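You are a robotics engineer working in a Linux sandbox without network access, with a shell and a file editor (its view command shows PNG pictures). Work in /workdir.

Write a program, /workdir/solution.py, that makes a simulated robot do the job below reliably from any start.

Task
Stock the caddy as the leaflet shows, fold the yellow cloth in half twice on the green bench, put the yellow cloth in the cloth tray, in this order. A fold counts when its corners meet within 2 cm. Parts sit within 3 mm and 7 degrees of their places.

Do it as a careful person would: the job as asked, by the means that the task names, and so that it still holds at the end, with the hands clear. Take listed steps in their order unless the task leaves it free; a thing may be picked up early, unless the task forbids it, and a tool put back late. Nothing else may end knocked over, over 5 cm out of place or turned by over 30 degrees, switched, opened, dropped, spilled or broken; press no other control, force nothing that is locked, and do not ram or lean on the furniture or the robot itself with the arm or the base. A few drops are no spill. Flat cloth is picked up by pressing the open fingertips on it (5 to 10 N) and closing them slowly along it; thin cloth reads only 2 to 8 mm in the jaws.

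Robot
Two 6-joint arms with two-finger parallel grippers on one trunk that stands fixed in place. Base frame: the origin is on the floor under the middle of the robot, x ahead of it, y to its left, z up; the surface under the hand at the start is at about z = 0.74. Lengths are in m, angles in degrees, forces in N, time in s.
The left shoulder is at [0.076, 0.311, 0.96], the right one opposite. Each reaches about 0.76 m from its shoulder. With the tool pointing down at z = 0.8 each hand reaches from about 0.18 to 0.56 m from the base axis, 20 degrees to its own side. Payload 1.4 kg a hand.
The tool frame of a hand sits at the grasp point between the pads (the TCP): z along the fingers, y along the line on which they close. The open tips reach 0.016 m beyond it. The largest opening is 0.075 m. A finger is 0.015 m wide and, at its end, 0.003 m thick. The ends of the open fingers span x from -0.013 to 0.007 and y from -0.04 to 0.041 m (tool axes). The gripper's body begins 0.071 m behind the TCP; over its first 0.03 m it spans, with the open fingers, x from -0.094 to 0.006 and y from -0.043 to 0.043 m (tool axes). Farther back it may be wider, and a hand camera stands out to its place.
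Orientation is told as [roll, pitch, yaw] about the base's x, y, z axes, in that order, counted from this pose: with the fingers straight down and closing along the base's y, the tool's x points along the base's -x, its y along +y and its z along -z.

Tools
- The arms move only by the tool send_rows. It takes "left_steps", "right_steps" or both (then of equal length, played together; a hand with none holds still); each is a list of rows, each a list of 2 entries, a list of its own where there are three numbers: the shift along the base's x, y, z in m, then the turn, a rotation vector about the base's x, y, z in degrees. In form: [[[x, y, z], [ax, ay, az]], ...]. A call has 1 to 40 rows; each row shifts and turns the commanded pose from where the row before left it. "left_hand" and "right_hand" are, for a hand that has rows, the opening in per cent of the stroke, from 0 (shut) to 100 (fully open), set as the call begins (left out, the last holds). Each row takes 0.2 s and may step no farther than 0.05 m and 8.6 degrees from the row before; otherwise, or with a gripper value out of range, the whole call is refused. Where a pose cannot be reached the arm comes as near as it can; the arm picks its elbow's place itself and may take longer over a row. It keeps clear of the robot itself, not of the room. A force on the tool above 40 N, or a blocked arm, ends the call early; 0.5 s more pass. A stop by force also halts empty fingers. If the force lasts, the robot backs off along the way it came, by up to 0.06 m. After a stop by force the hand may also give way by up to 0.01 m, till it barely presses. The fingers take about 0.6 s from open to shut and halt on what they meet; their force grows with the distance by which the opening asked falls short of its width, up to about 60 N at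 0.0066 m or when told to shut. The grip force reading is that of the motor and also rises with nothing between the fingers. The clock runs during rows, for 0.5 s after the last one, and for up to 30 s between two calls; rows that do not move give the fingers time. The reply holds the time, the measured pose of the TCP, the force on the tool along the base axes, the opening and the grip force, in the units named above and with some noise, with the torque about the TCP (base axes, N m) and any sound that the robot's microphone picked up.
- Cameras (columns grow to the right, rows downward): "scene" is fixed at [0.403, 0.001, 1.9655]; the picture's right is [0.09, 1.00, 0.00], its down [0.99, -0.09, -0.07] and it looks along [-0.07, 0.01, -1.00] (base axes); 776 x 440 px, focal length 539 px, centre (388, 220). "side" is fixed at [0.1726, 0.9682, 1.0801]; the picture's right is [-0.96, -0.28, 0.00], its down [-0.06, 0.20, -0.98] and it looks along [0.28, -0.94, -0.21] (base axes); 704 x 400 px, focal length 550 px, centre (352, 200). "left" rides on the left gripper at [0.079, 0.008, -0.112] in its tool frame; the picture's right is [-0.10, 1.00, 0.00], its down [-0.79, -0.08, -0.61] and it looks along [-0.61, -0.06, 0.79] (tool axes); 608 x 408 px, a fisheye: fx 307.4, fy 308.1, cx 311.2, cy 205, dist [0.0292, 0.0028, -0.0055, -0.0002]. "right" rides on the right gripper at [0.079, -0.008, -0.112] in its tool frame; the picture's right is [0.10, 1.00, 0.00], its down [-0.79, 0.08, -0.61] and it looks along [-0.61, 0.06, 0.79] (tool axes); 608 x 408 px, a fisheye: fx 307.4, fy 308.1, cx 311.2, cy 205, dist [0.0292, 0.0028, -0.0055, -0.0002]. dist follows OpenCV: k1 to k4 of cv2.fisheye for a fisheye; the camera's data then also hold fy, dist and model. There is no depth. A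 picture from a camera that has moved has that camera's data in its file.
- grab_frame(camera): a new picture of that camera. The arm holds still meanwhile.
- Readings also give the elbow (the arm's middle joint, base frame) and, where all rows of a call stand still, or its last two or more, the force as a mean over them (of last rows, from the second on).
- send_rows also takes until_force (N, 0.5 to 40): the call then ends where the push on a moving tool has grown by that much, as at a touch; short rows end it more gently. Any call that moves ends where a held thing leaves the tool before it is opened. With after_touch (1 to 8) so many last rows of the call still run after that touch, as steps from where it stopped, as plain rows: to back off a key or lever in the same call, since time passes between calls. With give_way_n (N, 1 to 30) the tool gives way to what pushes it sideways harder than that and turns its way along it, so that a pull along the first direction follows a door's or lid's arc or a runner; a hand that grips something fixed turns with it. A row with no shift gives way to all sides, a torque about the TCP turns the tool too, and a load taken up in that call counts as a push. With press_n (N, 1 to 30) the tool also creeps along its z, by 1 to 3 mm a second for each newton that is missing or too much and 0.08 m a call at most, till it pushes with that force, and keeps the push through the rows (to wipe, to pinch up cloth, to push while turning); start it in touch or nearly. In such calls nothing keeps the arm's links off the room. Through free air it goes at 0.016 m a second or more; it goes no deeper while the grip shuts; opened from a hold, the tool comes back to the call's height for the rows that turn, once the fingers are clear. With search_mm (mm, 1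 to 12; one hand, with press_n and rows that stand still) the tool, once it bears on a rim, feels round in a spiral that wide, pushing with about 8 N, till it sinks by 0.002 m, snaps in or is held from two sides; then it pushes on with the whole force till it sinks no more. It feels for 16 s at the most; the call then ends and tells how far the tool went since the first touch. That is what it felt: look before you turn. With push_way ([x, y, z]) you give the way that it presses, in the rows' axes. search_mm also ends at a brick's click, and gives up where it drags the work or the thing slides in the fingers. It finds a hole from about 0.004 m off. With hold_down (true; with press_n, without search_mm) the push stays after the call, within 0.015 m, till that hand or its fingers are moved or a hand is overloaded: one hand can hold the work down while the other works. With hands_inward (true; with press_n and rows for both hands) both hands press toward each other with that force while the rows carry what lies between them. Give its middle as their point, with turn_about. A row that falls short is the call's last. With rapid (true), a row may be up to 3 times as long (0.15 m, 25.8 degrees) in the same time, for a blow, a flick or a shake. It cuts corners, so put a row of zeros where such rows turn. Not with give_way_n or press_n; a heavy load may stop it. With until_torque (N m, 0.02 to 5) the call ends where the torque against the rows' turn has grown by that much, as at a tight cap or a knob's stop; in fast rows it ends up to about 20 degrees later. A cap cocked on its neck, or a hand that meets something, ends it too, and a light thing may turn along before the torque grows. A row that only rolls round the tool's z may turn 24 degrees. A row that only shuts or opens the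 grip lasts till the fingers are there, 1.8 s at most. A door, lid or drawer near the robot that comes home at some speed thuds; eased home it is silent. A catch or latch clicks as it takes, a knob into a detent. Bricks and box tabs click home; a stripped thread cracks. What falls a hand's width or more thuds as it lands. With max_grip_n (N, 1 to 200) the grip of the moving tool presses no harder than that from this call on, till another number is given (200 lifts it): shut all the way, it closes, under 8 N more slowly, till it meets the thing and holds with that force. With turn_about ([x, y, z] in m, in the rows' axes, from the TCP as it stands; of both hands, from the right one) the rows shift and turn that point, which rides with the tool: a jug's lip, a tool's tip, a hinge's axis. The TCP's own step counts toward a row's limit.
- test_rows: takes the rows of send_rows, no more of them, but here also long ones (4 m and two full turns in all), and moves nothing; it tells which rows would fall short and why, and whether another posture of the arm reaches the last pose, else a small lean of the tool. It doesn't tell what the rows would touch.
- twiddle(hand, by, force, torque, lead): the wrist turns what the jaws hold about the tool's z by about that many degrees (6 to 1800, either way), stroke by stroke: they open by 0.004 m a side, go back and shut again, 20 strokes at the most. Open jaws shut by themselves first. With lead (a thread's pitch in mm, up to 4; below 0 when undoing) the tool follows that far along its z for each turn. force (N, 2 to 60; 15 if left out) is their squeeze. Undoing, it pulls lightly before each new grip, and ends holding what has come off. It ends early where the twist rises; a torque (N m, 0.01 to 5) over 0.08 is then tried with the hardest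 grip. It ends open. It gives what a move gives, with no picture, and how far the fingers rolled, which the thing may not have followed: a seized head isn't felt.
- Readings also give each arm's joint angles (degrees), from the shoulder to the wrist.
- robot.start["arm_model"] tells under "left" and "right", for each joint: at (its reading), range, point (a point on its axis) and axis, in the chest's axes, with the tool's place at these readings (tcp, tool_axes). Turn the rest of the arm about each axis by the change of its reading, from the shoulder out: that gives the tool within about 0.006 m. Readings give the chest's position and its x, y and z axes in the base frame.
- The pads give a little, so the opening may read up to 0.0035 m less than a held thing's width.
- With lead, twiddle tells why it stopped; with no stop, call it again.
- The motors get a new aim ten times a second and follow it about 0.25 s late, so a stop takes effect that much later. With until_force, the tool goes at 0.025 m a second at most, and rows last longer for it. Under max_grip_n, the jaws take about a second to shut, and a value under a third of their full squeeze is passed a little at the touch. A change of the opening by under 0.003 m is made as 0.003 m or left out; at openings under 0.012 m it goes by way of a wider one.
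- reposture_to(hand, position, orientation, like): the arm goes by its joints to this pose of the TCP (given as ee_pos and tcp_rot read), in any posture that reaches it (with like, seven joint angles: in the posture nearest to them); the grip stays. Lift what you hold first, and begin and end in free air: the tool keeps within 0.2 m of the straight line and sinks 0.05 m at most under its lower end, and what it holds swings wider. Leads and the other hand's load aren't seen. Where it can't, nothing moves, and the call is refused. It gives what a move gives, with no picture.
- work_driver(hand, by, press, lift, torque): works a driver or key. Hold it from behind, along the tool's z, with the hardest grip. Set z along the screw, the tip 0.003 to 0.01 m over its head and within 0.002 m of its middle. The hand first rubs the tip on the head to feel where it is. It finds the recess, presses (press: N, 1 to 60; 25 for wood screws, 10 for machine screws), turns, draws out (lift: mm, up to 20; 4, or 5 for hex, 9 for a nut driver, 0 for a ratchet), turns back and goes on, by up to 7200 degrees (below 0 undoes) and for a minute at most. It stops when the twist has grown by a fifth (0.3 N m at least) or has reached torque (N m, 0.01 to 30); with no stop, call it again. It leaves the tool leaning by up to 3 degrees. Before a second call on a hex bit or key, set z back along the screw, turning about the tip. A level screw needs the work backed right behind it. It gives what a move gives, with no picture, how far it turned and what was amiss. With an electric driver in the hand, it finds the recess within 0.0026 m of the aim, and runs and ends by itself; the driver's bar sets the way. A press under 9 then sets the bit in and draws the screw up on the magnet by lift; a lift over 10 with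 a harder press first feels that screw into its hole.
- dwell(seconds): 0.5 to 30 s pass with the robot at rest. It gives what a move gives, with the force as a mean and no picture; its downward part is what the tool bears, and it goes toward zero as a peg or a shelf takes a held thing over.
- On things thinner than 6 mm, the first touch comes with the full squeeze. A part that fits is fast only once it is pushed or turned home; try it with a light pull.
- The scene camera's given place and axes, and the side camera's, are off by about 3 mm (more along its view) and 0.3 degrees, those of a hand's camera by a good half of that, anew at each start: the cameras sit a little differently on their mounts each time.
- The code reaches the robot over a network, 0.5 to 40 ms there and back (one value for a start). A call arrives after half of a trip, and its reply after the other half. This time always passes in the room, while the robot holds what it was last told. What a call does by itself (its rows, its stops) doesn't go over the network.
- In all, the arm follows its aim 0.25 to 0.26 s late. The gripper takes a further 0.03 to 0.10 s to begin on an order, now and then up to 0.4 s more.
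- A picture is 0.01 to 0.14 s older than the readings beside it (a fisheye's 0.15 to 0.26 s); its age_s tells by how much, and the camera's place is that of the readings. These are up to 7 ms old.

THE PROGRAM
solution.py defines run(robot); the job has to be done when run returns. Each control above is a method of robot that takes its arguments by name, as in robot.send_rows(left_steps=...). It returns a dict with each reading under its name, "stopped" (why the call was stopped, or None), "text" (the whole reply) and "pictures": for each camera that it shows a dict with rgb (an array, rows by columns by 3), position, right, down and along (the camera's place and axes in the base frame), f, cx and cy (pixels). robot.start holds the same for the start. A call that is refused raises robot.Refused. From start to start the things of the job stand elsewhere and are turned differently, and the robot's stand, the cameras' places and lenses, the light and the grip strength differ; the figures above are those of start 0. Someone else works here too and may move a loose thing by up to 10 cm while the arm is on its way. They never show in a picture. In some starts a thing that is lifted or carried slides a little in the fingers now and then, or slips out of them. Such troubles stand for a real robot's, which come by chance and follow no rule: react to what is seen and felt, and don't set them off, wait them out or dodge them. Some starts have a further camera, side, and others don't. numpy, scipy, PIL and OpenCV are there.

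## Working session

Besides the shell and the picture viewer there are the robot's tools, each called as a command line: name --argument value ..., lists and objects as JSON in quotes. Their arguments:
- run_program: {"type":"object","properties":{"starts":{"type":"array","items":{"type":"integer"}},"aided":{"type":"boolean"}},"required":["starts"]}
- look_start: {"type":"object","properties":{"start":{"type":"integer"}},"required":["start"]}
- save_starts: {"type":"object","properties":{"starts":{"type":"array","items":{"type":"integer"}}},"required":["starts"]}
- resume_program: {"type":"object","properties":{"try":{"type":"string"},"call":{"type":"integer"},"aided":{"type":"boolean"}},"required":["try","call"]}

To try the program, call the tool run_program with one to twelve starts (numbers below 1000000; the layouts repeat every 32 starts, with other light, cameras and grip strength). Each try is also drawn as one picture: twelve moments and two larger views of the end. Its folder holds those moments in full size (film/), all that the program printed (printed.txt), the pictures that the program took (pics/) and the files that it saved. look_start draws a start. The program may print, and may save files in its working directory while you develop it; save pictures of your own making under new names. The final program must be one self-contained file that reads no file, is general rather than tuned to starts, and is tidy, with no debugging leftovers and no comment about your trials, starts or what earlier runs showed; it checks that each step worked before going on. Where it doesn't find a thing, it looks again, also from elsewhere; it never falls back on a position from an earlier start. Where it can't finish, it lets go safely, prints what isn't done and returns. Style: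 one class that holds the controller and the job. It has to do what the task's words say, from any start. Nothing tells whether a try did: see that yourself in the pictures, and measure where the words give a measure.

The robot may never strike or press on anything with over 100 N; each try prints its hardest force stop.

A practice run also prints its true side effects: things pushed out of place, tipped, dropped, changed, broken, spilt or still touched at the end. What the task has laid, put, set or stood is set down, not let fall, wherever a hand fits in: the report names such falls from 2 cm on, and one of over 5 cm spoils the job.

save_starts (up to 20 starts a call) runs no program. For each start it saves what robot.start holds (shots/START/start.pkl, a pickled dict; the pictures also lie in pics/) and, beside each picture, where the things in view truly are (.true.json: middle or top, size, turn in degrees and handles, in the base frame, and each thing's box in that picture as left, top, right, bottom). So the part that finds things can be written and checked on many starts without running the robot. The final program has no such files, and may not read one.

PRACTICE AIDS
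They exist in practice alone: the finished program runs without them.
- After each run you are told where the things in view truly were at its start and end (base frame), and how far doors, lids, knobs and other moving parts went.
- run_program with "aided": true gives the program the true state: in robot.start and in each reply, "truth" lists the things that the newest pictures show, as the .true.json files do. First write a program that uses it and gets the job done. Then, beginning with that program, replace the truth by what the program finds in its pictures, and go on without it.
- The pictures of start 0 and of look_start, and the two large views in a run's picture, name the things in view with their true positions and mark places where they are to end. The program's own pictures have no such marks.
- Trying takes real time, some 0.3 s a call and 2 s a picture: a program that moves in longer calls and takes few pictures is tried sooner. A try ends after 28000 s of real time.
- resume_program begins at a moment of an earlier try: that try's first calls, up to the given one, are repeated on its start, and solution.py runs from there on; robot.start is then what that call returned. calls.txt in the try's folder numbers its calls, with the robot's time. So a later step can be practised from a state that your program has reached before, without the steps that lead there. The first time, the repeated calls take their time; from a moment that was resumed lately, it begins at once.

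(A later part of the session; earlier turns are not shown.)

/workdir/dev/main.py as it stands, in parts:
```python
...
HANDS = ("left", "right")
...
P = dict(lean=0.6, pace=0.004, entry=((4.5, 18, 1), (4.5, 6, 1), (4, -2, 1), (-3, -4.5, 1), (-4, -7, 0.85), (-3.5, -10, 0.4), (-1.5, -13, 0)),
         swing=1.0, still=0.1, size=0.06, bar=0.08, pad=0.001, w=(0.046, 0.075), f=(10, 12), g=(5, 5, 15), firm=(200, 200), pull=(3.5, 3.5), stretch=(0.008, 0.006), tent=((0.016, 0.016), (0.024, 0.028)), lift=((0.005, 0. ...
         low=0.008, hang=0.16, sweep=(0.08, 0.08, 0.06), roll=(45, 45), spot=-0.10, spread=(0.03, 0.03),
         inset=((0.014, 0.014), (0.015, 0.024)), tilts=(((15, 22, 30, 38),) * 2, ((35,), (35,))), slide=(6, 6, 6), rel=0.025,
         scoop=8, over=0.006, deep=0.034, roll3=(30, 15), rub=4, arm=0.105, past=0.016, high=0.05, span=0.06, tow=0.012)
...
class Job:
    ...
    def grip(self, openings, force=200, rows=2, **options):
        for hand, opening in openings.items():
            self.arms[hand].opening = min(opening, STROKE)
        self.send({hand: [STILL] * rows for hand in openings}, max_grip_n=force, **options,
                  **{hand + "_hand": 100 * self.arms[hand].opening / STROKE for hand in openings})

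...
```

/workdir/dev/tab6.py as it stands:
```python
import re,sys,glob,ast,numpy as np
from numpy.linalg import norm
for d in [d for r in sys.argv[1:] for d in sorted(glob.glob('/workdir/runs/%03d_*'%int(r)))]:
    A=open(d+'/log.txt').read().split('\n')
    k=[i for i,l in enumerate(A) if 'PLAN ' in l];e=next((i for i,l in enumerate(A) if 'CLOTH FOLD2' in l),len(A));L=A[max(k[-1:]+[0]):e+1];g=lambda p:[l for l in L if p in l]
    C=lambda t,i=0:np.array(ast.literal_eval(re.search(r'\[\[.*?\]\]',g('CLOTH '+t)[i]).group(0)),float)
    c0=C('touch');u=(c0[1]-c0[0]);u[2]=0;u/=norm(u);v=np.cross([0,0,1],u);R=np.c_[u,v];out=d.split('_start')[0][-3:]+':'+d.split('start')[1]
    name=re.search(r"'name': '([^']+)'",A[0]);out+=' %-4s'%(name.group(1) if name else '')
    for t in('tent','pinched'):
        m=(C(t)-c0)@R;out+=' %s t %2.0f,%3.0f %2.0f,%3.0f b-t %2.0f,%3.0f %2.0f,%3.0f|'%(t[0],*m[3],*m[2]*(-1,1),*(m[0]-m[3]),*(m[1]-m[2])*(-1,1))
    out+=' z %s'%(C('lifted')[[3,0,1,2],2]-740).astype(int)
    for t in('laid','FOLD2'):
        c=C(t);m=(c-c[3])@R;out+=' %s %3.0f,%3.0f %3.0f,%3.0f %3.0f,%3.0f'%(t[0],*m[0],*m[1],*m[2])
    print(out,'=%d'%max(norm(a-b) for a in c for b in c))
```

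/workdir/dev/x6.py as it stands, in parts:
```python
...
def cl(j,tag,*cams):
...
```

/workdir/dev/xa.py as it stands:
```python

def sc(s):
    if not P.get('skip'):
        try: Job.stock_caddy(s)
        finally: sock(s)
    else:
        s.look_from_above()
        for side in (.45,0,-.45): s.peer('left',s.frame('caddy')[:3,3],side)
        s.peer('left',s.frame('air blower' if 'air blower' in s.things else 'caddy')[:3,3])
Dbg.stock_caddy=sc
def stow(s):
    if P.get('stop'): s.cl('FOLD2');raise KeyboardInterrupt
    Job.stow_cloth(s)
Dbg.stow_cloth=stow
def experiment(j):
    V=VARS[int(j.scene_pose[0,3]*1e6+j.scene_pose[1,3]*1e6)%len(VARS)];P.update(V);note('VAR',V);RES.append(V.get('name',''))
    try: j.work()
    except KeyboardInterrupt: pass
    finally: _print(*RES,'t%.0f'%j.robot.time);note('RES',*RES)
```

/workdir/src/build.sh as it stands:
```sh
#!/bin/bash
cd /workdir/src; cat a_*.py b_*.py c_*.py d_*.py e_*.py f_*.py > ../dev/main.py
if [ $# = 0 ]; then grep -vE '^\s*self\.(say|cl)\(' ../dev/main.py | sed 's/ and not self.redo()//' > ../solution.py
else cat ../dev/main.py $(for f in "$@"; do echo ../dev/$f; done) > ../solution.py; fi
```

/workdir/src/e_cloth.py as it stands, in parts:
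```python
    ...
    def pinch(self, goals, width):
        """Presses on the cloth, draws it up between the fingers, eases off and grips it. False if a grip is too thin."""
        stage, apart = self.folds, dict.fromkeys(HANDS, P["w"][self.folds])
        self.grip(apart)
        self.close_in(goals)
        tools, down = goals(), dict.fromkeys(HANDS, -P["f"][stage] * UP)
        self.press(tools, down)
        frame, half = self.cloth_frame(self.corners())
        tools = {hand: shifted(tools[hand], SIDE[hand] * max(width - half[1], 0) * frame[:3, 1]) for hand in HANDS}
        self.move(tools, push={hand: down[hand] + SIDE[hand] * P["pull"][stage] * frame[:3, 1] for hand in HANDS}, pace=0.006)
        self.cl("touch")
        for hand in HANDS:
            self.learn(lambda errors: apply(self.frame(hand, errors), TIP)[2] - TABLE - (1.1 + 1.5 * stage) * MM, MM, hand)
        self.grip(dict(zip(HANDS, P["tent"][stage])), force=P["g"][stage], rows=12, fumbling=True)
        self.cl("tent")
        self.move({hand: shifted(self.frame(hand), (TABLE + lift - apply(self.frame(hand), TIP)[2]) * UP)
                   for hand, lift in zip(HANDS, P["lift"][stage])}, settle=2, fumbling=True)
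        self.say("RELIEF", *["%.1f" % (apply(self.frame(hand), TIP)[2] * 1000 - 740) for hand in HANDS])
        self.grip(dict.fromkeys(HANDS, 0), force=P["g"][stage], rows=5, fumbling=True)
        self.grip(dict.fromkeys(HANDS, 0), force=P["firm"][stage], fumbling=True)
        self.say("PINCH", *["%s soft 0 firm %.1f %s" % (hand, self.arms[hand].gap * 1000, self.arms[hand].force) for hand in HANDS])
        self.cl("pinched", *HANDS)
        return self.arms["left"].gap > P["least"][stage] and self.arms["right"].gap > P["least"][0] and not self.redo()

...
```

View /workdir/v/a.png

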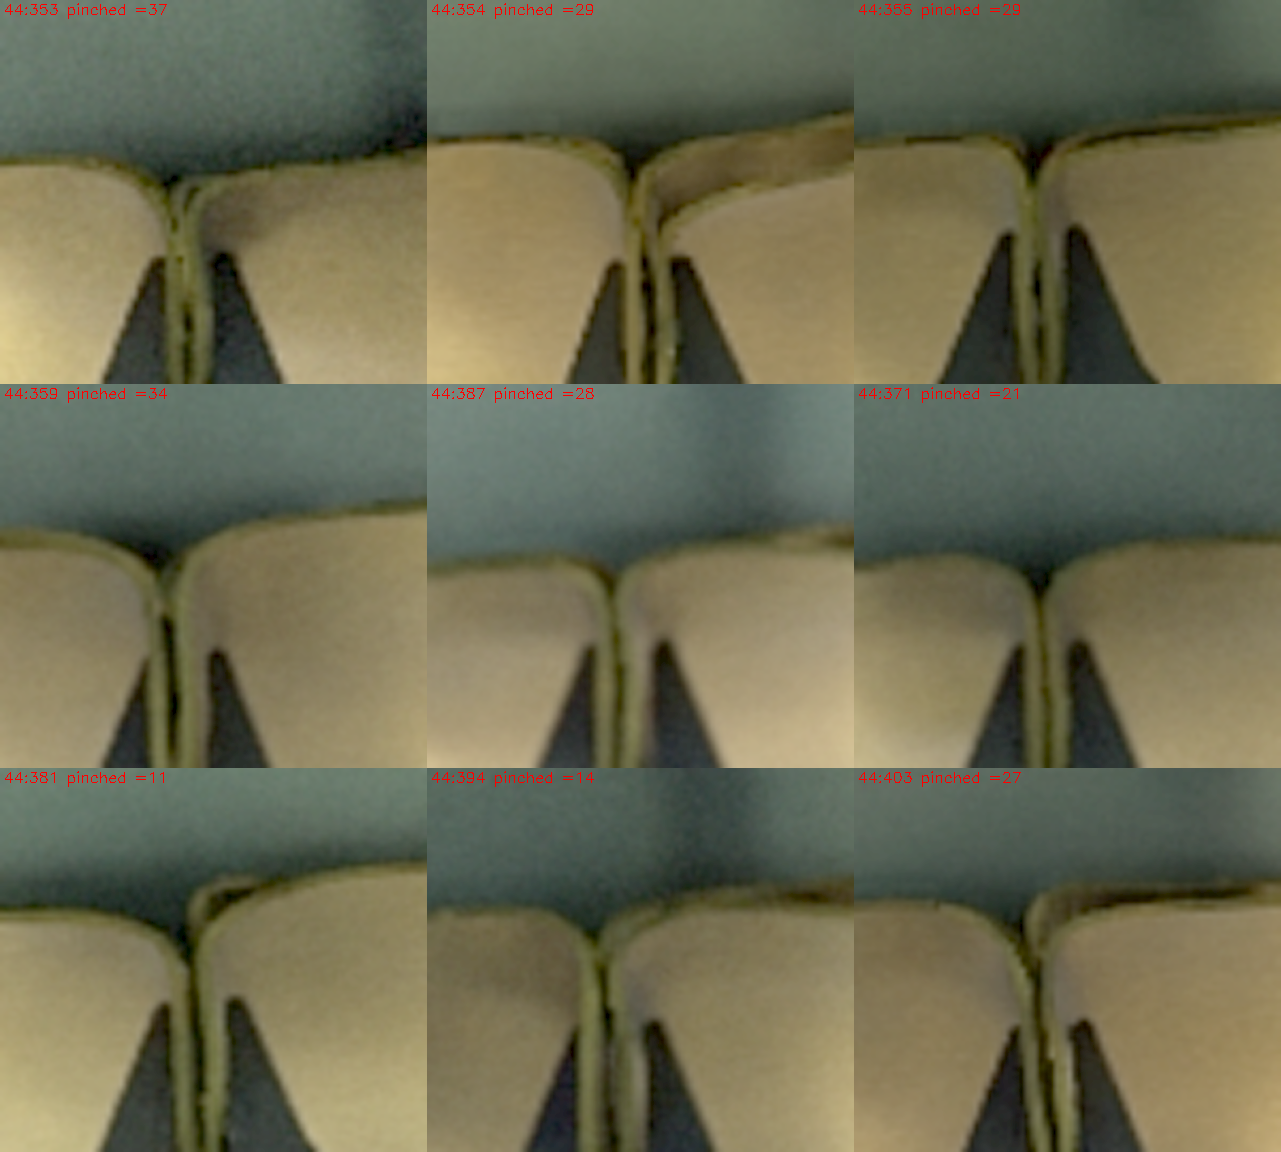

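```bash
cd /workdir/src; python - <<'E'
s=open('e_cloth.py').read()
s=s.replace('''        self.grip(dict.fromkeys(HANDS, 0), force=P["g"][stage], rows=5, fumbling=True)
''','''        self.cl("eased")
        self.grip(dict.fromkeys(HANDS, 0), force=P["g"][stage], rows=5, fumbling=True)
        self.cl("soft")
''')
open('e_cloth.py','w').write(s)
E
cd ../dev; cat > v_.py <<'E'
B=dict(skip=1,stop=1,inset=((0.014, 0.014), (0.021, 0.024)))
T0=(0.016,0.016);L0=(0.005,0.005)
VARS=[dict(B,name='F',tent=(T0,(0.013,0.028)),lift=(L0,(0.003,0.007))),
      dict(B,name='G',tent=(T0,(0.024,0.028)),lift=(L0,(0.0035,0.007)),firm=(200,15)),
      dict(B,name='H',tent=(T0,(0.0,0.028)),lift=(L0,(0.002,0.007)))]
E
sed -i "s/for t in('tent','pinched'):/for t in('tent','eased','soft','pinched'):\n        if not g('CLOTH '+t): continue/; s/out+=' %s t %2.0f,%3.0f %2.0f,%3.0f b-t %2.0f,%3.0f %2.0f,%3.0f|'%(t\[0\],\*m\[3\],\*m\[2\]\*(-1,1),\*(m\[0\]-m\[3\]),\*(m\[1\]-m\[2\])\*(-1,1))/out+=' %s %2.0f %2.0f (%2.0f %2.0f)'%(t[0],m[3,0],-m[2,0],(m[0]-m[3]).sum(),(m[1]-m[2])@(-1,1))/; s/for t in('laid','FOLD2'):/out+=' g '+' '.join(re.findall(r'firm ([\\\\d.]+)',g('PINCH left')[0]))\n    for t in('FOLD2',):/" tab6.py; python tab6.py 44 | head -2; cd ../src; ./build.sh dbg.py x6.py xa.py v_.py
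```

```text
044:353 E    t 31 24 ( 0  0) p 33 28 ( 1 -8) z [32 33 14 36] g 3.8 3.5 F   7,  2  32,-17  11, -2 =36
044:354 E    t 27 26 (-1  1) p 30 30 ( 0 -9) z [35 35 17 43] g 4.0 3.0 F   2,  0  27,-10   5,  4 =29
```

run_program --starts '[417,418,419,423,445,449,451,455,477,483,487,509]' --aided true

```text
start 417: the program ran to its end; ended at 213 s after 120 calls; force stops 0; side effects: none; picture: runs/045_start417/film.png
truly, at the start (base frame, m): caddy middle [0.55, 0.396, 0.757], turned 105.0 degrees; blue tissue pack middle [0.383, 0.228, 0.775], turned 70.0 degrees; red air blower middle [0.351, 0.383, 0.797], turned -12.0 degrees; dropper bottle middle [0.46, 0.213, 0.787], turned -88.0 degrees; purple inspection torch middle [0.347, 0.325, 0.775], turned -138.0 degrees; swab tube middle [0.38, 0.578, 0.779], turned -74.0 degrees; finger cot jar middle [0.376, 0.459, 0.77], turned -136.0 degrees; yellow cloth middle [0.481, 0.053, 0.742], its own corners [[0.337, 0.204, 0.741], [0.331, -0.092, 0.741], [0.626, -0.083, 0.741], [0.632, 0.184, 0.741]], 95% lying open; green bench top [0.63, 0.05, 0.74], turned 90.0 degrees; cloth tray top [0.546, -0.315, 0.744], turned 95.0 degrees
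truly, at the end (base frame, m): caddy middle [0.55, 0.396, 0.757], turned 105.0 degrees; blue tissue pack middle [0.383, 0.228, 0.775], turned 70.0 degrees; red air blower middle [0.351, 0.383, 0.797], turned -12.0 degrees; dropper bottle middle [0.46, 0.213, 0.787], turned -88.0 degrees; purple inspection torch middle [0.347, 0.325, 0.775], turned -138.0 degrees; swab tube middle [0.38, 0.578, 0.779], turned -74.0 degrees; finger cot jar middle [0.376, 0.459, 0.77], turned -136.0 degrees; yellow cloth middle [0.448, -0.044, 0.744], its own corners [[0.532, -0.006, 0.742], [0.552, 0.003, 0.741], [0.539, 0.006, 0.745], [0.523, -0.006, 0.741]], 28% lying open; green bench top [0.63, 0.05, 0.74], turned 90.0 degrees; cloth tray top [0.546, -0.315, 0.744], turned 95.0 degrees
G FOLD2 30 t213

start 418: the program ran to its end; ended at 182 s after 92 calls; force stops 0; side effects: none; picture: runs/045_start418/film.png
truly, at the start (base frame, m): caddy middle [0.548, 0.305, 0.757], turned -89.0 degrees; blue tissue pack middle [0.617, 0.46, 0.775], turned 7.0 degrees; red air blower middle [0.368, 0.268, 0.797], turned -15.0 degrees; dropper bottle middle [0.439, 0.423, 0.787], turned 166.0 degrees; purple inspection torch middle [0.349, 0.333, 0.775], turned 126.0 degrees; swab tube middle [0.441, 0.327, 0.779], turned 150.0 degrees; finger cot jar middle [0.318, 0.428, 0.77], turned 28.0 degrees; yellow cloth middle [0.444, 0.034, 0.742], its own corners [[0.302, 0.188, 0.741], [0.291, -0.108, 0.741], [0.587, -0.103, 0.741], [0.597, 0.163, 0.741]], 94% lying open; green bench top [0.63, 0.05, 0.74], turned 90.0 degrees; cloth tray top [0.417, -0.247, 0.744], turned 113.0 degrees; cloth tray middle [0.417, -0.247, 0.751], turned -67.0 degrees
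truly, at the end (base frame, m): caddy middle [0.548, 0.305, 0.757], turned -89.0 degrees; blue tissue pack middle [0.617, 0.46, 0.775], turned 7.0 degrees; red air blower middle [0.368, 0.268, 0.797], turned -15.0 degrees; dropper bottle middle [0.439, 0.423, 0.787], turned 166.0 degrees; purple inspection torch middle [0.349, 0.333, 0.775], turned 126.0 degrees; swab tube middle [0.441, 0.327, 0.779], turned 150.0 degrees; finger cot jar middle [0.318, 0.428, 0.77], turned 28.0 degrees; yellow cloth middle [0.454, -0.005, 0.744], its own corners [[0.552, 0.032, 0.741], [0.536, 0.049, 0.744], [0.537, 0.051, 0.746], [0.535, 0.047, 0.741]], 28% lying open; green bench top [0.63, 0.05, 0.74], turned 90.0 degrees; cloth tray top [0.417, -0.251, 0.744], turned 113.0 degrees; cloth tray middle [0.417, -0.251, 0.751], turned -67.0 degrees
H FOLD2 24 t182

start 419: the program ran to its end; ended at 181 s after 92 calls; force stops 0; side effects: none; picture: runs/045_start419/film.png
truly, at the start (base frame, m): caddy middle [0.551, 0.327, 0.757], turned 92.0 degrees; blue tissue pack middle [0.369, 0.578, 0.775], turned -3.0 degrees; red air blower middle [0.496, 0.544, 0.797], turned -48.0 degrees; dropper bottle middle [0.377, 0.332, 0.787], turned 12.0 degrees; purple inspection torch middle [0.445, 0.308, 0.775], turned 104.0 degrees; swab tube middle [0.417, 0.39, 0.779], turned 87.0 degrees; finger cot jar middle [0.325, 0.434, 0.77], turned 38.0 degrees; yellow cloth middle [0.471, 0.031, 0.742], its own corners [[0.326, 0.181, 0.741], [0.321, -0.115, 0.741], [0.617, -0.104, 0.741], [0.622, 0.163, 0.741]], 95% lying open; green bench top [0.68, 0.05, 0.74], turned 90.0 degrees; cloth tray top [0.537, -0.242, 0.744], turned 102.0 degrees; cloth tray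 middle [0.537, -0.242, 0.751], turned -78.0 degrees
truly, at the end (base frame, m): caddy middle [0.551, 0.327, 0.757], turned 92.0 degrees; blue tissue pack middle [0.369, 0.578, 0.775], turned -3.0 degrees; red air blower middle [0.496, 0.544, 0.797], turned -48.0 degrees; dropper bottle middle [0.377, 0.332, 0.787], turned 12.0 degrees; purple inspection torch middle [0.445, 0.308, 0.775], turned 104.0 degrees; swab tube middle [0.417, 0.39, 0.779], turned 87.0 degrees; finger cot jar middle [0.325, 0.434, 0.77], turned 38.0 degrees; yellow cloth middle [0.45, -0.001, 0.744], its own corners [[0.545, 0.036, 0.741], [0.535, 0.054, 0.744], [0.535, 0.054, 0.746], [0.526, 0.055, 0.741]], 27% lying open; green bench top [0.68, 0.05, 0.74], turned 90.0 degrees; cloth tray top [0.537, -0.242, 0.744], turned 102.0 degrees
H FOLD2 26 t181

start 423: the program ran to its end; ended at 183 s after 92 calls; force stops 0; side effects: none; picture: runs/045_start423/film.png
truly, at the start (base frame, m): caddy middle [0.574, 0.314, 0.757], turned 98.0 degrees; blue tissue pack middle [0.458, 0.481, 0.775], turned 38.0 degrees; red air blower middle [0.371, 0.548, 0.797], turned 51.0 degrees; dropper bottle middle [0.38, 0.383, 0.787], turned 57.0 degrees; purple inspection torch middle [0.302, 0.396, 0.775], turned -173.0 degrees; swab tube middle [0.286, 0.45, 0.779], turned 27.0 degrees; finger cot jar middle [0.385, 0.454, 0.77], turned -137.0 degrees; yellow cloth middle [0.488, 0.025, 0.742], its own corners [[0.329, 0.161, 0.741], [0.353, -0.134, 0.741], [0.646, -0.095, 0.741], [0.625, 0.171, 0.741]], 95% lying open; green bench top [0.63, 0.05, 0.74], turned 90.0 degrees; cloth tray top [0.421, -0.315, 0.744], turned 101.0 degrees; cloth tray middle [0.421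, -0.315, 0.751], turned -79.0 degrees
truly, at the end (base frame, m): caddy middle [0.574, 0.314, 0.757], turned 98.0 degrees; blue tissue pack middle [0.458, 0.481, 0.775], turned 38.0 degrees; red air blower middle [0.371, 0.548, 0.797], turned 51.0 degrees; dropper bottle middle [0.38, 0.383, 0.787], turned 57.0 degrees; purple inspection torch middle [0.302, 0.396, 0.775], turned -173.0 degrees; swab tube middle [0.286, 0.45, 0.779], turned 27.0 degrees; finger cot jar middle [0.385, 0.454, 0.77], turned -137.0 degrees; yellow cloth middle [0.446, -0.026, 0.743], its own corners [[0.533, 0.026, 0.743], [0.534, 0.023, 0.745], [0.532, 0.024, 0.746], [0.525, 0.027, 0.741]], 27% lying open; green bench top [0.63, 0.05, 0.74], turned 90.0 degrees; cloth tray top [0.421, -0.315, 0.744], turned 101.0 degrees; cloth tray middle [0.421, -0.315, 0.751], turned -79.0 degrees
H FOLD2 10 t183

start 445: the program ran to its end; ended at 206 s after 99 calls; force stops 0; side effects: none; picture: runs/045_start445/film.png
truly, at the start (base frame, m): caddy middle [0.535, 0.373, 0.757], turned -53.0 degrees; blue tissue pack middle [0.345, 0.459, 0.775], turned 62.0 degrees; red air blower middle [0.509, 0.14, 0.797], turned 52.0 degrees; dropper bottle middle [0.343, 0.284, 0.787], turned 119.0 degrees; purple inspection torch middle [0.33, 0.197, 0.775], turned -144.0 degrees; swab tube middle [0.423, 0.214, 0.779], turned 150.0 degrees; finger cot jar middle [0.249, 0.204, 0.77], turned 116.0 degrees; yellow cloth middle [0.425, -0.063, 0.742], its own corners [[0.256, 0.06, 0.741], [0.303, -0.232, 0.741], [0.592, -0.171, 0.741], [0.551, 0.093, 0.741]], 95% lying open; green bench top [0.63, -0.05, 0.74], turned 90.0 degrees; cloth tray top [0.536, -0.376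, 0.744], turned 111.0 degrees; red grating case middle [0.4, 0.91, 0.749], turned -98.0 degrees
truly, at the end (base frame, m): caddy middle [0.535, 0.373, 0.757], turned -53.0 degrees; blue tissue pack middle [0.345, 0.459, 0.775], turned 62.0 degrees; red air blower middle [0.509, 0.14, 0.797], turned 52.0 degrees; dropper bottle middle [0.343, 0.284, 0.787], turned 119.0 degrees; purple inspection torch middle [0.33, 0.197, 0.775], turned -144.0 degrees; swab tube middle [0.423, 0.214, 0.779], turned 150.0 degrees; finger cot jar middle [0.249, 0.204, 0.77], turned 116.0 degrees; yellow cloth middle [0.446, -0.05, 0.744], its own corners [[0.533, -0.003, 0.743], [0.546, -0.019, 0.744], [0.532, -0.002, 0.746], [0.531, -0.005, 0.741]], 28% lying open; green bench top [0.63, -0.05, 0.74], turned 90.0 degrees; cloth tray top [0.536, -0.376, 0.744], turned 111.0 degrees; cloth tray middle [0.536, -0.376, 0.751], turned -69.0 degrees
H FOLD2 22 t206

start 449: the program ran to its end; ended at 209 s after 98 calls; force stops 0; side effects: none; picture: runs/045_start449/film.png
truly, at the start (base frame, m): caddy middle [0.55, 0.396, 0.757], turned 105.0 degrees; blue tissue pack middle [0.383, 0.228, 0.775], turned 70.0 degrees; red air blower middle [0.351, 0.383, 0.797], turned -12.0 degrees; dropper bottle middle [0.46, 0.213, 0.787], turned -88.0 degrees; purple inspection torch middle [0.347, 0.325, 0.775], turned -138.0 degrees; swab tube middle [0.38, 0.578, 0.779], turned -74.0 degrees; finger cot jar middle [0.376, 0.459, 0.77], turned -136.0 degrees; yellow cloth middle [0.481, 0.053, 0.742], its own corners [[0.337, 0.204, 0.741], [0.331, -0.092, 0.741], [0.626, -0.083, 0.741], [0.632, 0.184, 0.741]], 95% lying open; green bench top [0.63,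 0.05, 0.74], turned 90.0 degrees; cloth tray top [0.546, -0.315, 0.744], turned 95.0 degrees
truly, at the end (base frame, m): caddy middle [0.55, 0.396, 0.757], turned 105.0 degrees; blue tissue pack middle [0.383, 0.228, 0.775], turned 70.0 degrees; red air blower middle [0.351, 0.383, 0.797], turned -12.0 degrees; dropper bottle middle [0.46, 0.213, 0.787], turned -88.0 degrees; purple inspection torch middle [0.347, 0.325, 0.775], turned -138.0 degrees; swab tube middle [0.38, 0.578, 0.779], turned -74.0 degrees; finger cot jar middle [0.376, 0.459, 0.77], turned -136.0 degrees; yellow cloth middle [0.439, -0.029, 0.745], its own corners [[0.533, 0.0, 0.743], [0.544, -0.011, 0.743], [0.536, 0.006, 0.746], [0.526, -0.001, 0.741]], 28% lying open; green bench top [0.63, 0.05, 0.74], turned 90.0 degrees; cloth tray top [0.546, -0.315, 0.744], turned 95.0 degrees
G FOLD2 20 t209

start 451: the program ran to its end; ended at 178 s after 92 calls; force stops 0; side effects: none; picture: runs/045_start451/film.png
truly, at the start (base frame, m): caddy middle [0.551, 0.327, 0.757], turned 92.0 degrees; blue tissue pack middle [0.369, 0.578, 0.775], turned -3.0 degrees; red air blower middle [0.496, 0.544, 0.797], turned -48.0 degrees; dropper bottle middle [0.377, 0.332, 0.787], turned 12.0 degrees; purple inspection torch middle [0.445, 0.308, 0.775], turned 104.0 degrees; swab tube middle [0.417, 0.39, 0.779], turned 87.0 degrees; finger cot jar middle [0.325, 0.434, 0.77], turned 38.0 degrees; yellow cloth middle [0.471, 0.031, 0.742], its own corners [[0.326, 0.181, 0.741], [0.321, -0.115, 0.741], [0.617, -0.104, 0.741], [0.622, 0.163, 0.741]], 95% lying open; green bench top [0.68, 0.05, 0.74], turned 90.0 degrees; cloth tray top [0.537, -0.242, 0.744], turned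 102.0 degrees; cloth tray middle [0.537, -0.242, 0.751], turned -78.0 degrees
truly, at the end (base frame, m): caddy middle [0.551, 0.327, 0.757], turned 92.0 degrees; blue tissue pack middle [0.369, 0.578, 0.775], turned -3.0 degrees; red air blower middle [0.496, 0.544, 0.797], turned -48.0 degrees; dropper bottle middle [0.377, 0.332, 0.787], turned 12.0 degrees; purple inspection torch middle [0.445, 0.308, 0.775], turned 104.0 degrees; swab tube middle [0.417, 0.39, 0.779], turned 87.0 degrees; finger cot jar middle [0.325, 0.434, 0.77], turned 38.0 degrees; yellow cloth middle [0.444, 0.002, 0.744], its own corners [[0.526, 0.062, 0.743], [0.535, 0.038, 0.744], [0.529, 0.052, 0.747], [0.522, 0.062, 0.741]], 27% lying open; green bench top [0.68, 0.05, 0.74], turned 90.0 degrees; cloth tray top [0.537, -0.242, 0.744], turned 102.0 degrees
H FOLD2 27 t178

start 455: the program ran to its end; ended at 182 s after 92 calls; force stops 0; side effects: none; picture: runs/045_start455/film.png
truly, at the start (base frame, m): caddy middle [0.574, 0.314, 0.757], turned 98.0 degrees; blue tissue pack middle [0.458, 0.481, 0.775], turned 38.0 degrees; red air blower middle [0.371, 0.548, 0.797], turned 51.0 degrees; dropper bottle middle [0.38, 0.383, 0.787], turned 57.0 degrees; purple inspection torch middle [0.302, 0.396, 0.775], turned -173.0 degrees; swab tube middle [0.286, 0.45, 0.779], turned 27.0 degrees; finger cot jar middle [0.385, 0.454, 0.77], turned -137.0 degrees; yellow cloth middle [0.488, 0.025, 0.742], its own corners [[0.329, 0.161, 0.741], [0.353, -0.134, 0.741], [0.646, -0.095, 0.741], [0.625, 0.171, 0.741]], 95% lying open; green bench top [0.63, 0.05, 0.74], turned 90.0 degrees; cloth tray top [0.421, -0.315, 0.744], turned 101.0 degrees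; cloth tray middle [0.421, -0.315, 0.751], turned -79.0 degrees
truly, at the end (base frame, m): caddy middle [0.574, 0.314, 0.757], turned 98.0 degrees; blue tissue pack middle [0.458, 0.481, 0.775], turned 38.0 degrees; red air blower middle [0.371, 0.548, 0.797], turned 51.0 degrees; dropper bottle middle [0.38, 0.383, 0.787], turned 57.0 degrees; purple inspection torch middle [0.302, 0.396, 0.775], turned -173.0 degrees; swab tube middle [0.286, 0.45, 0.779], turned 27.0 degrees; finger cot jar middle [0.385, 0.454, 0.77], turned -137.0 degrees; yellow cloth middle [0.447, -0.031, 0.744], its own corners [[0.534, 0.023, 0.743], [0.542, 0.004, 0.745], [0.534, 0.02, 0.746], [0.527, 0.019, 0.741]], 27% lying open; green bench top [0.63, 0.05, 0.74], turned 90.0 degrees; cloth tray top [0.421, -0.315, 0.744], turned 101.0 degrees; cloth tray middle [0.421, -0.315, 0.751], turned -79.0 degrees
H FOLD2 21 t182

start 477: the program ran to its end; ended at 188 s after 93 calls; force stops 0; side effects: none; picture: runs/045_start477/film.png
truly, at the start (base frame, m): caddy middle [0.535, 0.373, 0.757], turned -53.0 degrees; blue tissue pack middle [0.345, 0.459, 0.775], turned 62.0 degrees; red air blower middle [0.509, 0.14, 0.797], turned 52.0 degrees; dropper bottle middle [0.343, 0.284, 0.787], turned 119.0 degrees; purple inspection torch middle [0.33, 0.197, 0.775], turned -144.0 degrees; swab tube middle [0.423, 0.214, 0.779], turned 150.0 degrees; finger cot jar middle [0.249, 0.204, 0.77], turned 116.0 degrees; yellow cloth middle [0.425, -0.063, 0.742], its own corners [[0.256, 0.06, 0.741], [0.303, -0.232, 0.741], [0.592, -0.171, 0.741], [0.551, 0.093, 0.741]], 95% lying open; green bench top [0.63, -0.05, 0.74], turned 90.0 degrees; cloth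 tray top [0.536, -0.376, 0.744], turned 111.0 degrees
truly, at the end (base frame, m): caddy middle [0.535, 0.373, 0.757], turned -53.0 degrees; blue tissue pack middle [0.345, 0.459, 0.775], turned 62.0 degrees; red air blower middle [0.509, 0.14, 0.797], turned 52.0 degrees; dropper bottle middle [0.343, 0.284, 0.787], turned 119.0 degrees; purple inspection torch middle [0.33, 0.197, 0.775], turned -144.0 degrees; swab tube middle [0.423, 0.214, 0.779], turned 150.0 degrees; finger cot jar middle [0.249, 0.204, 0.77], turned 116.0 degrees; yellow cloth middle [0.45, -0.038, 0.744], its own corners [[0.537, 0.007, 0.743], [0.549, -0.006, 0.744], [0.539, 0.011, 0.746], [0.534, 0.005, 0.741]], 27% lying open; green bench top [0.63, -0.05, 0.74], turned 90.0 degrees; cloth tray top [0.536, -0.376, 0.744], turned 111.0 degrees; cloth tray middle [0.536, -0.376, 0.751], turned -69.0 degrees
H FOLD2 19 t188

start 483: the program ran to its end; ended at 175 s after 93 calls; force stops 0; side effects: none; picture: runs/045_start483/film.png
truly, at the start (base frame, m): caddy middle [0.551, 0.327, 0.757], turned 92.0 degrees; blue tissue pack middle [0.369, 0.579, 0.775], turned -3.0 degrees; red air blower middle [0.496, 0.544, 0.797], turned -48.0 degrees; dropper bottle middle [0.377, 0.333, 0.787], turned 12.0 degrees; purple inspection torch middle [0.444, 0.308, 0.775], turned 104.0 degrees; swab tube middle [0.417, 0.39, 0.779], turned 87.0 degrees; finger cot jar middle [0.325, 0.434, 0.77], turned 38.0 degrees; yellow cloth middle [0.471, 0.031, 0.742], its own corners [[0.326, 0.182, 0.741], [0.321, -0.114, 0.741], [0.617, -0.104, 0.741], [0.622, 0.163, 0.741]], 95% lying open; green bench top [0.68, 0.05, 0.74], turned 90.0 degrees; cloth tray top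 [0.537, -0.241, 0.744], turned 102.0 degrees; cloth tray middle [0.537, -0.241, 0.751], turned -78.0 degrees
truly, at the end (base frame, m): caddy middle [0.551, 0.327, 0.757], turned 92.0 degrees; blue tissue pack middle [0.369, 0.579, 0.775], turned -3.0 degrees; red air blower middle [0.496, 0.544, 0.797], turned -48.0 degrees; dropper bottle middle [0.377, 0.333, 0.787], turned 12.0 degrees; purple inspection torch middle [0.444, 0.308, 0.775], turned 104.0 degrees; swab tube middle [0.417, 0.39, 0.779], turned 87.0 degrees; finger cot jar middle [0.325, 0.434, 0.77], turned 38.0 degrees; yellow cloth middle [0.429, -0.023, 0.747], its own corners [[0.505, 0.036, 0.743], [0.516, 0.031, 0.744], [0.504, 0.049, 0.743], [0.498, 0.035, 0.741]], 26% lying open; green bench top [0.68, 0.05, 0.74], turned 90.0 degrees; cloth tray top [0.537, -0.241, 0.744], turned 102.0 degrees
G FOLD2 21 t175

start 487: the program ran to its end; ended at 185 s after 94 calls; force stops 0; side effects: none; picture: runs/045_start487/film.png
truly, at the start (base frame, m): caddy middle [0.574, 0.314, 0.757], turned 98.0 degrees; blue tissue pack middle [0.458, 0.481, 0.775], turned 38.0 degrees; red air blower middle [0.371, 0.548, 0.797], turned 51.0 degrees; dropper bottle middle [0.38, 0.383, 0.787], turned 57.0 degrees; purple inspection torch middle [0.302, 0.396, 0.775], turned -173.0 degrees; swab tube middle [0.286, 0.45, 0.779], turned 27.0 degrees; finger cot jar middle [0.385, 0.454, 0.77], turned -137.0 degrees; yellow cloth middle [0.488, 0.025, 0.742], its own corners [[0.329, 0.161, 0.741], [0.353, -0.134, 0.741], [0.646, -0.095, 0.741], [0.625, 0.171, 0.741]], 95% lying open; green bench top [0.63, 0.05, 0.74], turned 90.0 degrees; cloth tray top [0.421, -0.315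, 0.744], turned 101.0 degrees; cloth tray middle [0.421, -0.315, 0.751], turned -79.0 degrees
truly, at the end (base frame, m): caddy middle [0.574, 0.314, 0.757], turned 98.0 degrees; blue tissue pack middle [0.458, 0.481, 0.775], turned 38.0 degrees; red air blower middle [0.371, 0.548, 0.797], turned 51.0 degrees; dropper bottle middle [0.38, 0.383, 0.787], turned 57.0 degrees; purple inspection torch middle [0.302, 0.396, 0.775], turned -173.0 degrees; swab tube middle [0.286, 0.45, 0.779], turned 27.0 degrees; finger cot jar middle [0.385, 0.454, 0.77], turned -137.0 degrees; yellow cloth middle [0.453, -0.027, 0.744], its own corners [[0.539, 0.025, 0.743], [0.55, 0.011, 0.745], [0.536, 0.027, 0.746], [0.532, 0.027, 0.741]], 28% lying open; green bench top [0.63, 0.05, 0.74], turned 90.0 degrees; cloth tray top [0.421, -0.315, 0.744], turned 101.0 degrees; cloth tray middle [0.421, -0.315, 0.751], turned -79.0 degrees
G FOLD2 24 t185

start 509: the program ran to its end; ended at 212 s after 134 calls; force stops 0; side effects: none; picture: runs/045_start509/film.png
truly, at the start (base frame, m): caddy middle [0.535, 0.373, 0.757], turned -53.0 degrees; blue tissue pack middle [0.345, 0.459, 0.775], turned 62.0 degrees; red air blower middle [0.509, 0.14, 0.797], turned 52.0 degrees; dropper bottle middle [0.343, 0.284, 0.787], turned 119.0 degrees; purple inspection torch middle [0.33, 0.197, 0.775], turned -144.0 degrees; swab tube middle [0.423, 0.214, 0.779], turned 150.0 degrees; finger cot jar middle [0.249, 0.204, 0.77], turned 116.0 degrees; yellow cloth middle [0.425, -0.063, 0.742], its own corners [[0.256, 0.06, 0.741], [0.303, -0.232, 0.741], [0.592, -0.171, 0.741], [0.551, 0.093, 0.741]], 95% lying open; green bench top [0.63, -0.05, 0.74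], turned 90.0 degrees; cloth tray top [0.536, -0.376, 0.744], turned 111.0 degrees
truly, at the end (base frame, m): caddy middle [0.535, 0.373, 0.757], turned -53.0 degrees; blue tissue pack middle [0.345, 0.459, 0.775], turned 62.0 degrees; red air blower middle [0.509, 0.14, 0.797], turned 52.0 degrees; dropper bottle middle [0.343, 0.284, 0.787], turned 119.0 degrees; purple inspection torch middle [0.33, 0.197, 0.775], turned -144.0 degrees; swab tube middle [0.423, 0.214, 0.779], turned 150.0 degrees; finger cot jar middle [0.249, 0.204, 0.77], turned 116.0 degrees; yellow cloth middle [0.442, -0.048, 0.747], its own corners [[0.528, -0.014, 0.741], [0.549, -0.025, 0.742], [0.536, -0.005, 0.745], [0.516, -0.016, 0.741]], 28% lying open; green bench top [0.63, -0.05, 0.74], turned 90.0 degrees; cloth tray top [0.536, -0.376, 0.744], turned 111.0 degrees; cloth tray middle [0.536, -0.376, 0.751], turned -69.0 degrees
F FOLD2 34 t212
```

```bash
cd /workdir/dev; python tab6.py 45 | sort -k2,2; grep -h "^F1" ../runs/045*/log.txt | uniq | tr '\n' ' '
```

```text
045:509 F    t 27 27 ( 0 -2) e 27 28 ( 0 -6) s 29 26 ( 0 -5) p 33 30 ( 0 -12) z [36 37 20 42] g 4.2 6.5 F  11,  5  34,  1  16, 16 =34
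045:417 G    t 30 26 ( 1 -3) e 30 26 ( 1 -3) s 30 26 ( 1 -3) p 58 30 (-14 -14) z [47 43 29 47] g 4.1 4.9 F   8,  3  24, 18  11, 17 =30
045:449 G    t 30 25 (-2 -4) e 29 25 (-1 -3) s 26 27 (-2 -4) p 28 31 (-1 -13) z [31 32 22 40] g 4.2 11.4 F   6,  3  20, -3   7, 10 =20
045:483 G    t 27 29 ( 1 -1) e 28 29 ( 1  0) s 30 34 ( 2 -2) p 30 34 ( 2 -2) z [34 35 29 44] g 4.5 4.0 F   7,  1  18, -3   5, 14 =21
045:487 G    t 25 27 (-2  0) e 25 28 (-1 -2) s 26 32 ( 0 -11) p 26 32 ( 0 -11) z [38 38 27 46] g 4.0 3.8 F   7, -0  21,-11   4,  1 =24
045:418 H    t 26 28 ( 1 -1) e 31 27 (-5  0) s 30 27 (-5 -1) p 32 29 (-6  0) z [33 18 41 45] g 3.4 3.7 F  20,-10   0,  2   1,  4 =24
045:419 H    t 28 25 (-1  0) e 31 24 (-5  0) s 32 24 (-6  0) p 33 26 (-10 -1) z [39 19 41 44] g 3.4 3.6 F  23,-14   9,  1   9,  1 =26
045:423 H    t 34 33 (-1  0) e 34 32 (-1  0) s 34 31 (-1 -1) p 33 31 (-1  0) z [33 33 35 40] g 4.4 3.4 F   8,  1  10, -2   8, -1 =10
045:445 H    t 30 24 ( 0 -2) e 30 23 ( 0 -4) s 30 21 ( 0 -6) p 34 23 ( 0 -9) z [36 39 24 44] g 4.6 3.6 F   1,  2  18, -9   0,  3 =22
045:451 H    t 31 29 (-1  1) e 30 26 (-1  1) s 30 23 ( 0  1) p 36 28 ( 0 -3) z [42 46 35 49] g 5.0 3.4 F   4,  1  19,-20   9, -8 =27
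045:455 H    t 28 27 ( 1  1) e 34 28 ( 0  0) s 35 27 ( 0 -1) p 40 29 (-0 -1) z [35 35 27 40] g 4.6 3.4 F   6,  6  18,-11   7,  3 =21
045:477 H    t 30 23 ( 0 -1) e 30 25 ( 0 -5) s 30 24 ( 0 -4) p 33 26 ( 0 -9) z [33 33 23 42] g 4.7 3.4 F   2,  3  18, -6   3,  7 =19
F1 [-2, 3, -1] [-5, 3, -2] F1 [-2, 2, -1] [-4, 3, -2] F1 [1, -1, -1] [-3, 2, -5] F1 [1, -1, -1] [-3, -1, -2] F1 [1, 0, -2] [-1, 1, -2] F1 [1, 0, -2] [-1, 0, -2] F1 [-2, 0, -1] [-3, 0, -2] F1 [-1, 1, -1] [-2, 0, -2] F1 [-2, 2, -1] [-4, 1, -2] F1 [0, 1, -1] [-4, 1, -2] F1 [-2, 2, -1] [-4, 0, -2] F1 [-2, 2, -1] [-1, 2, -3] F1 [-2, 1, -1] [-2, 3, -3] F1 [-2, 2, -1] [-1, 2, -2] F1 [-2, 2, -1] [0, 1, -2] F1 [-3, 2, -1] [-3, 2, -2] F1 [-3, 1, -1] [-1, 2, -2] F1 [-2, 2, -1] [0, 3, -2] F1 [-2, 1, -1] [-4, 1, -2] F1 [-2, 1, -1] [-4, 2, -2] F1 [-3, 1, -1] [-3, 0, -2] F1 [-2, 1, -1] [-3, 1, -2] 
```

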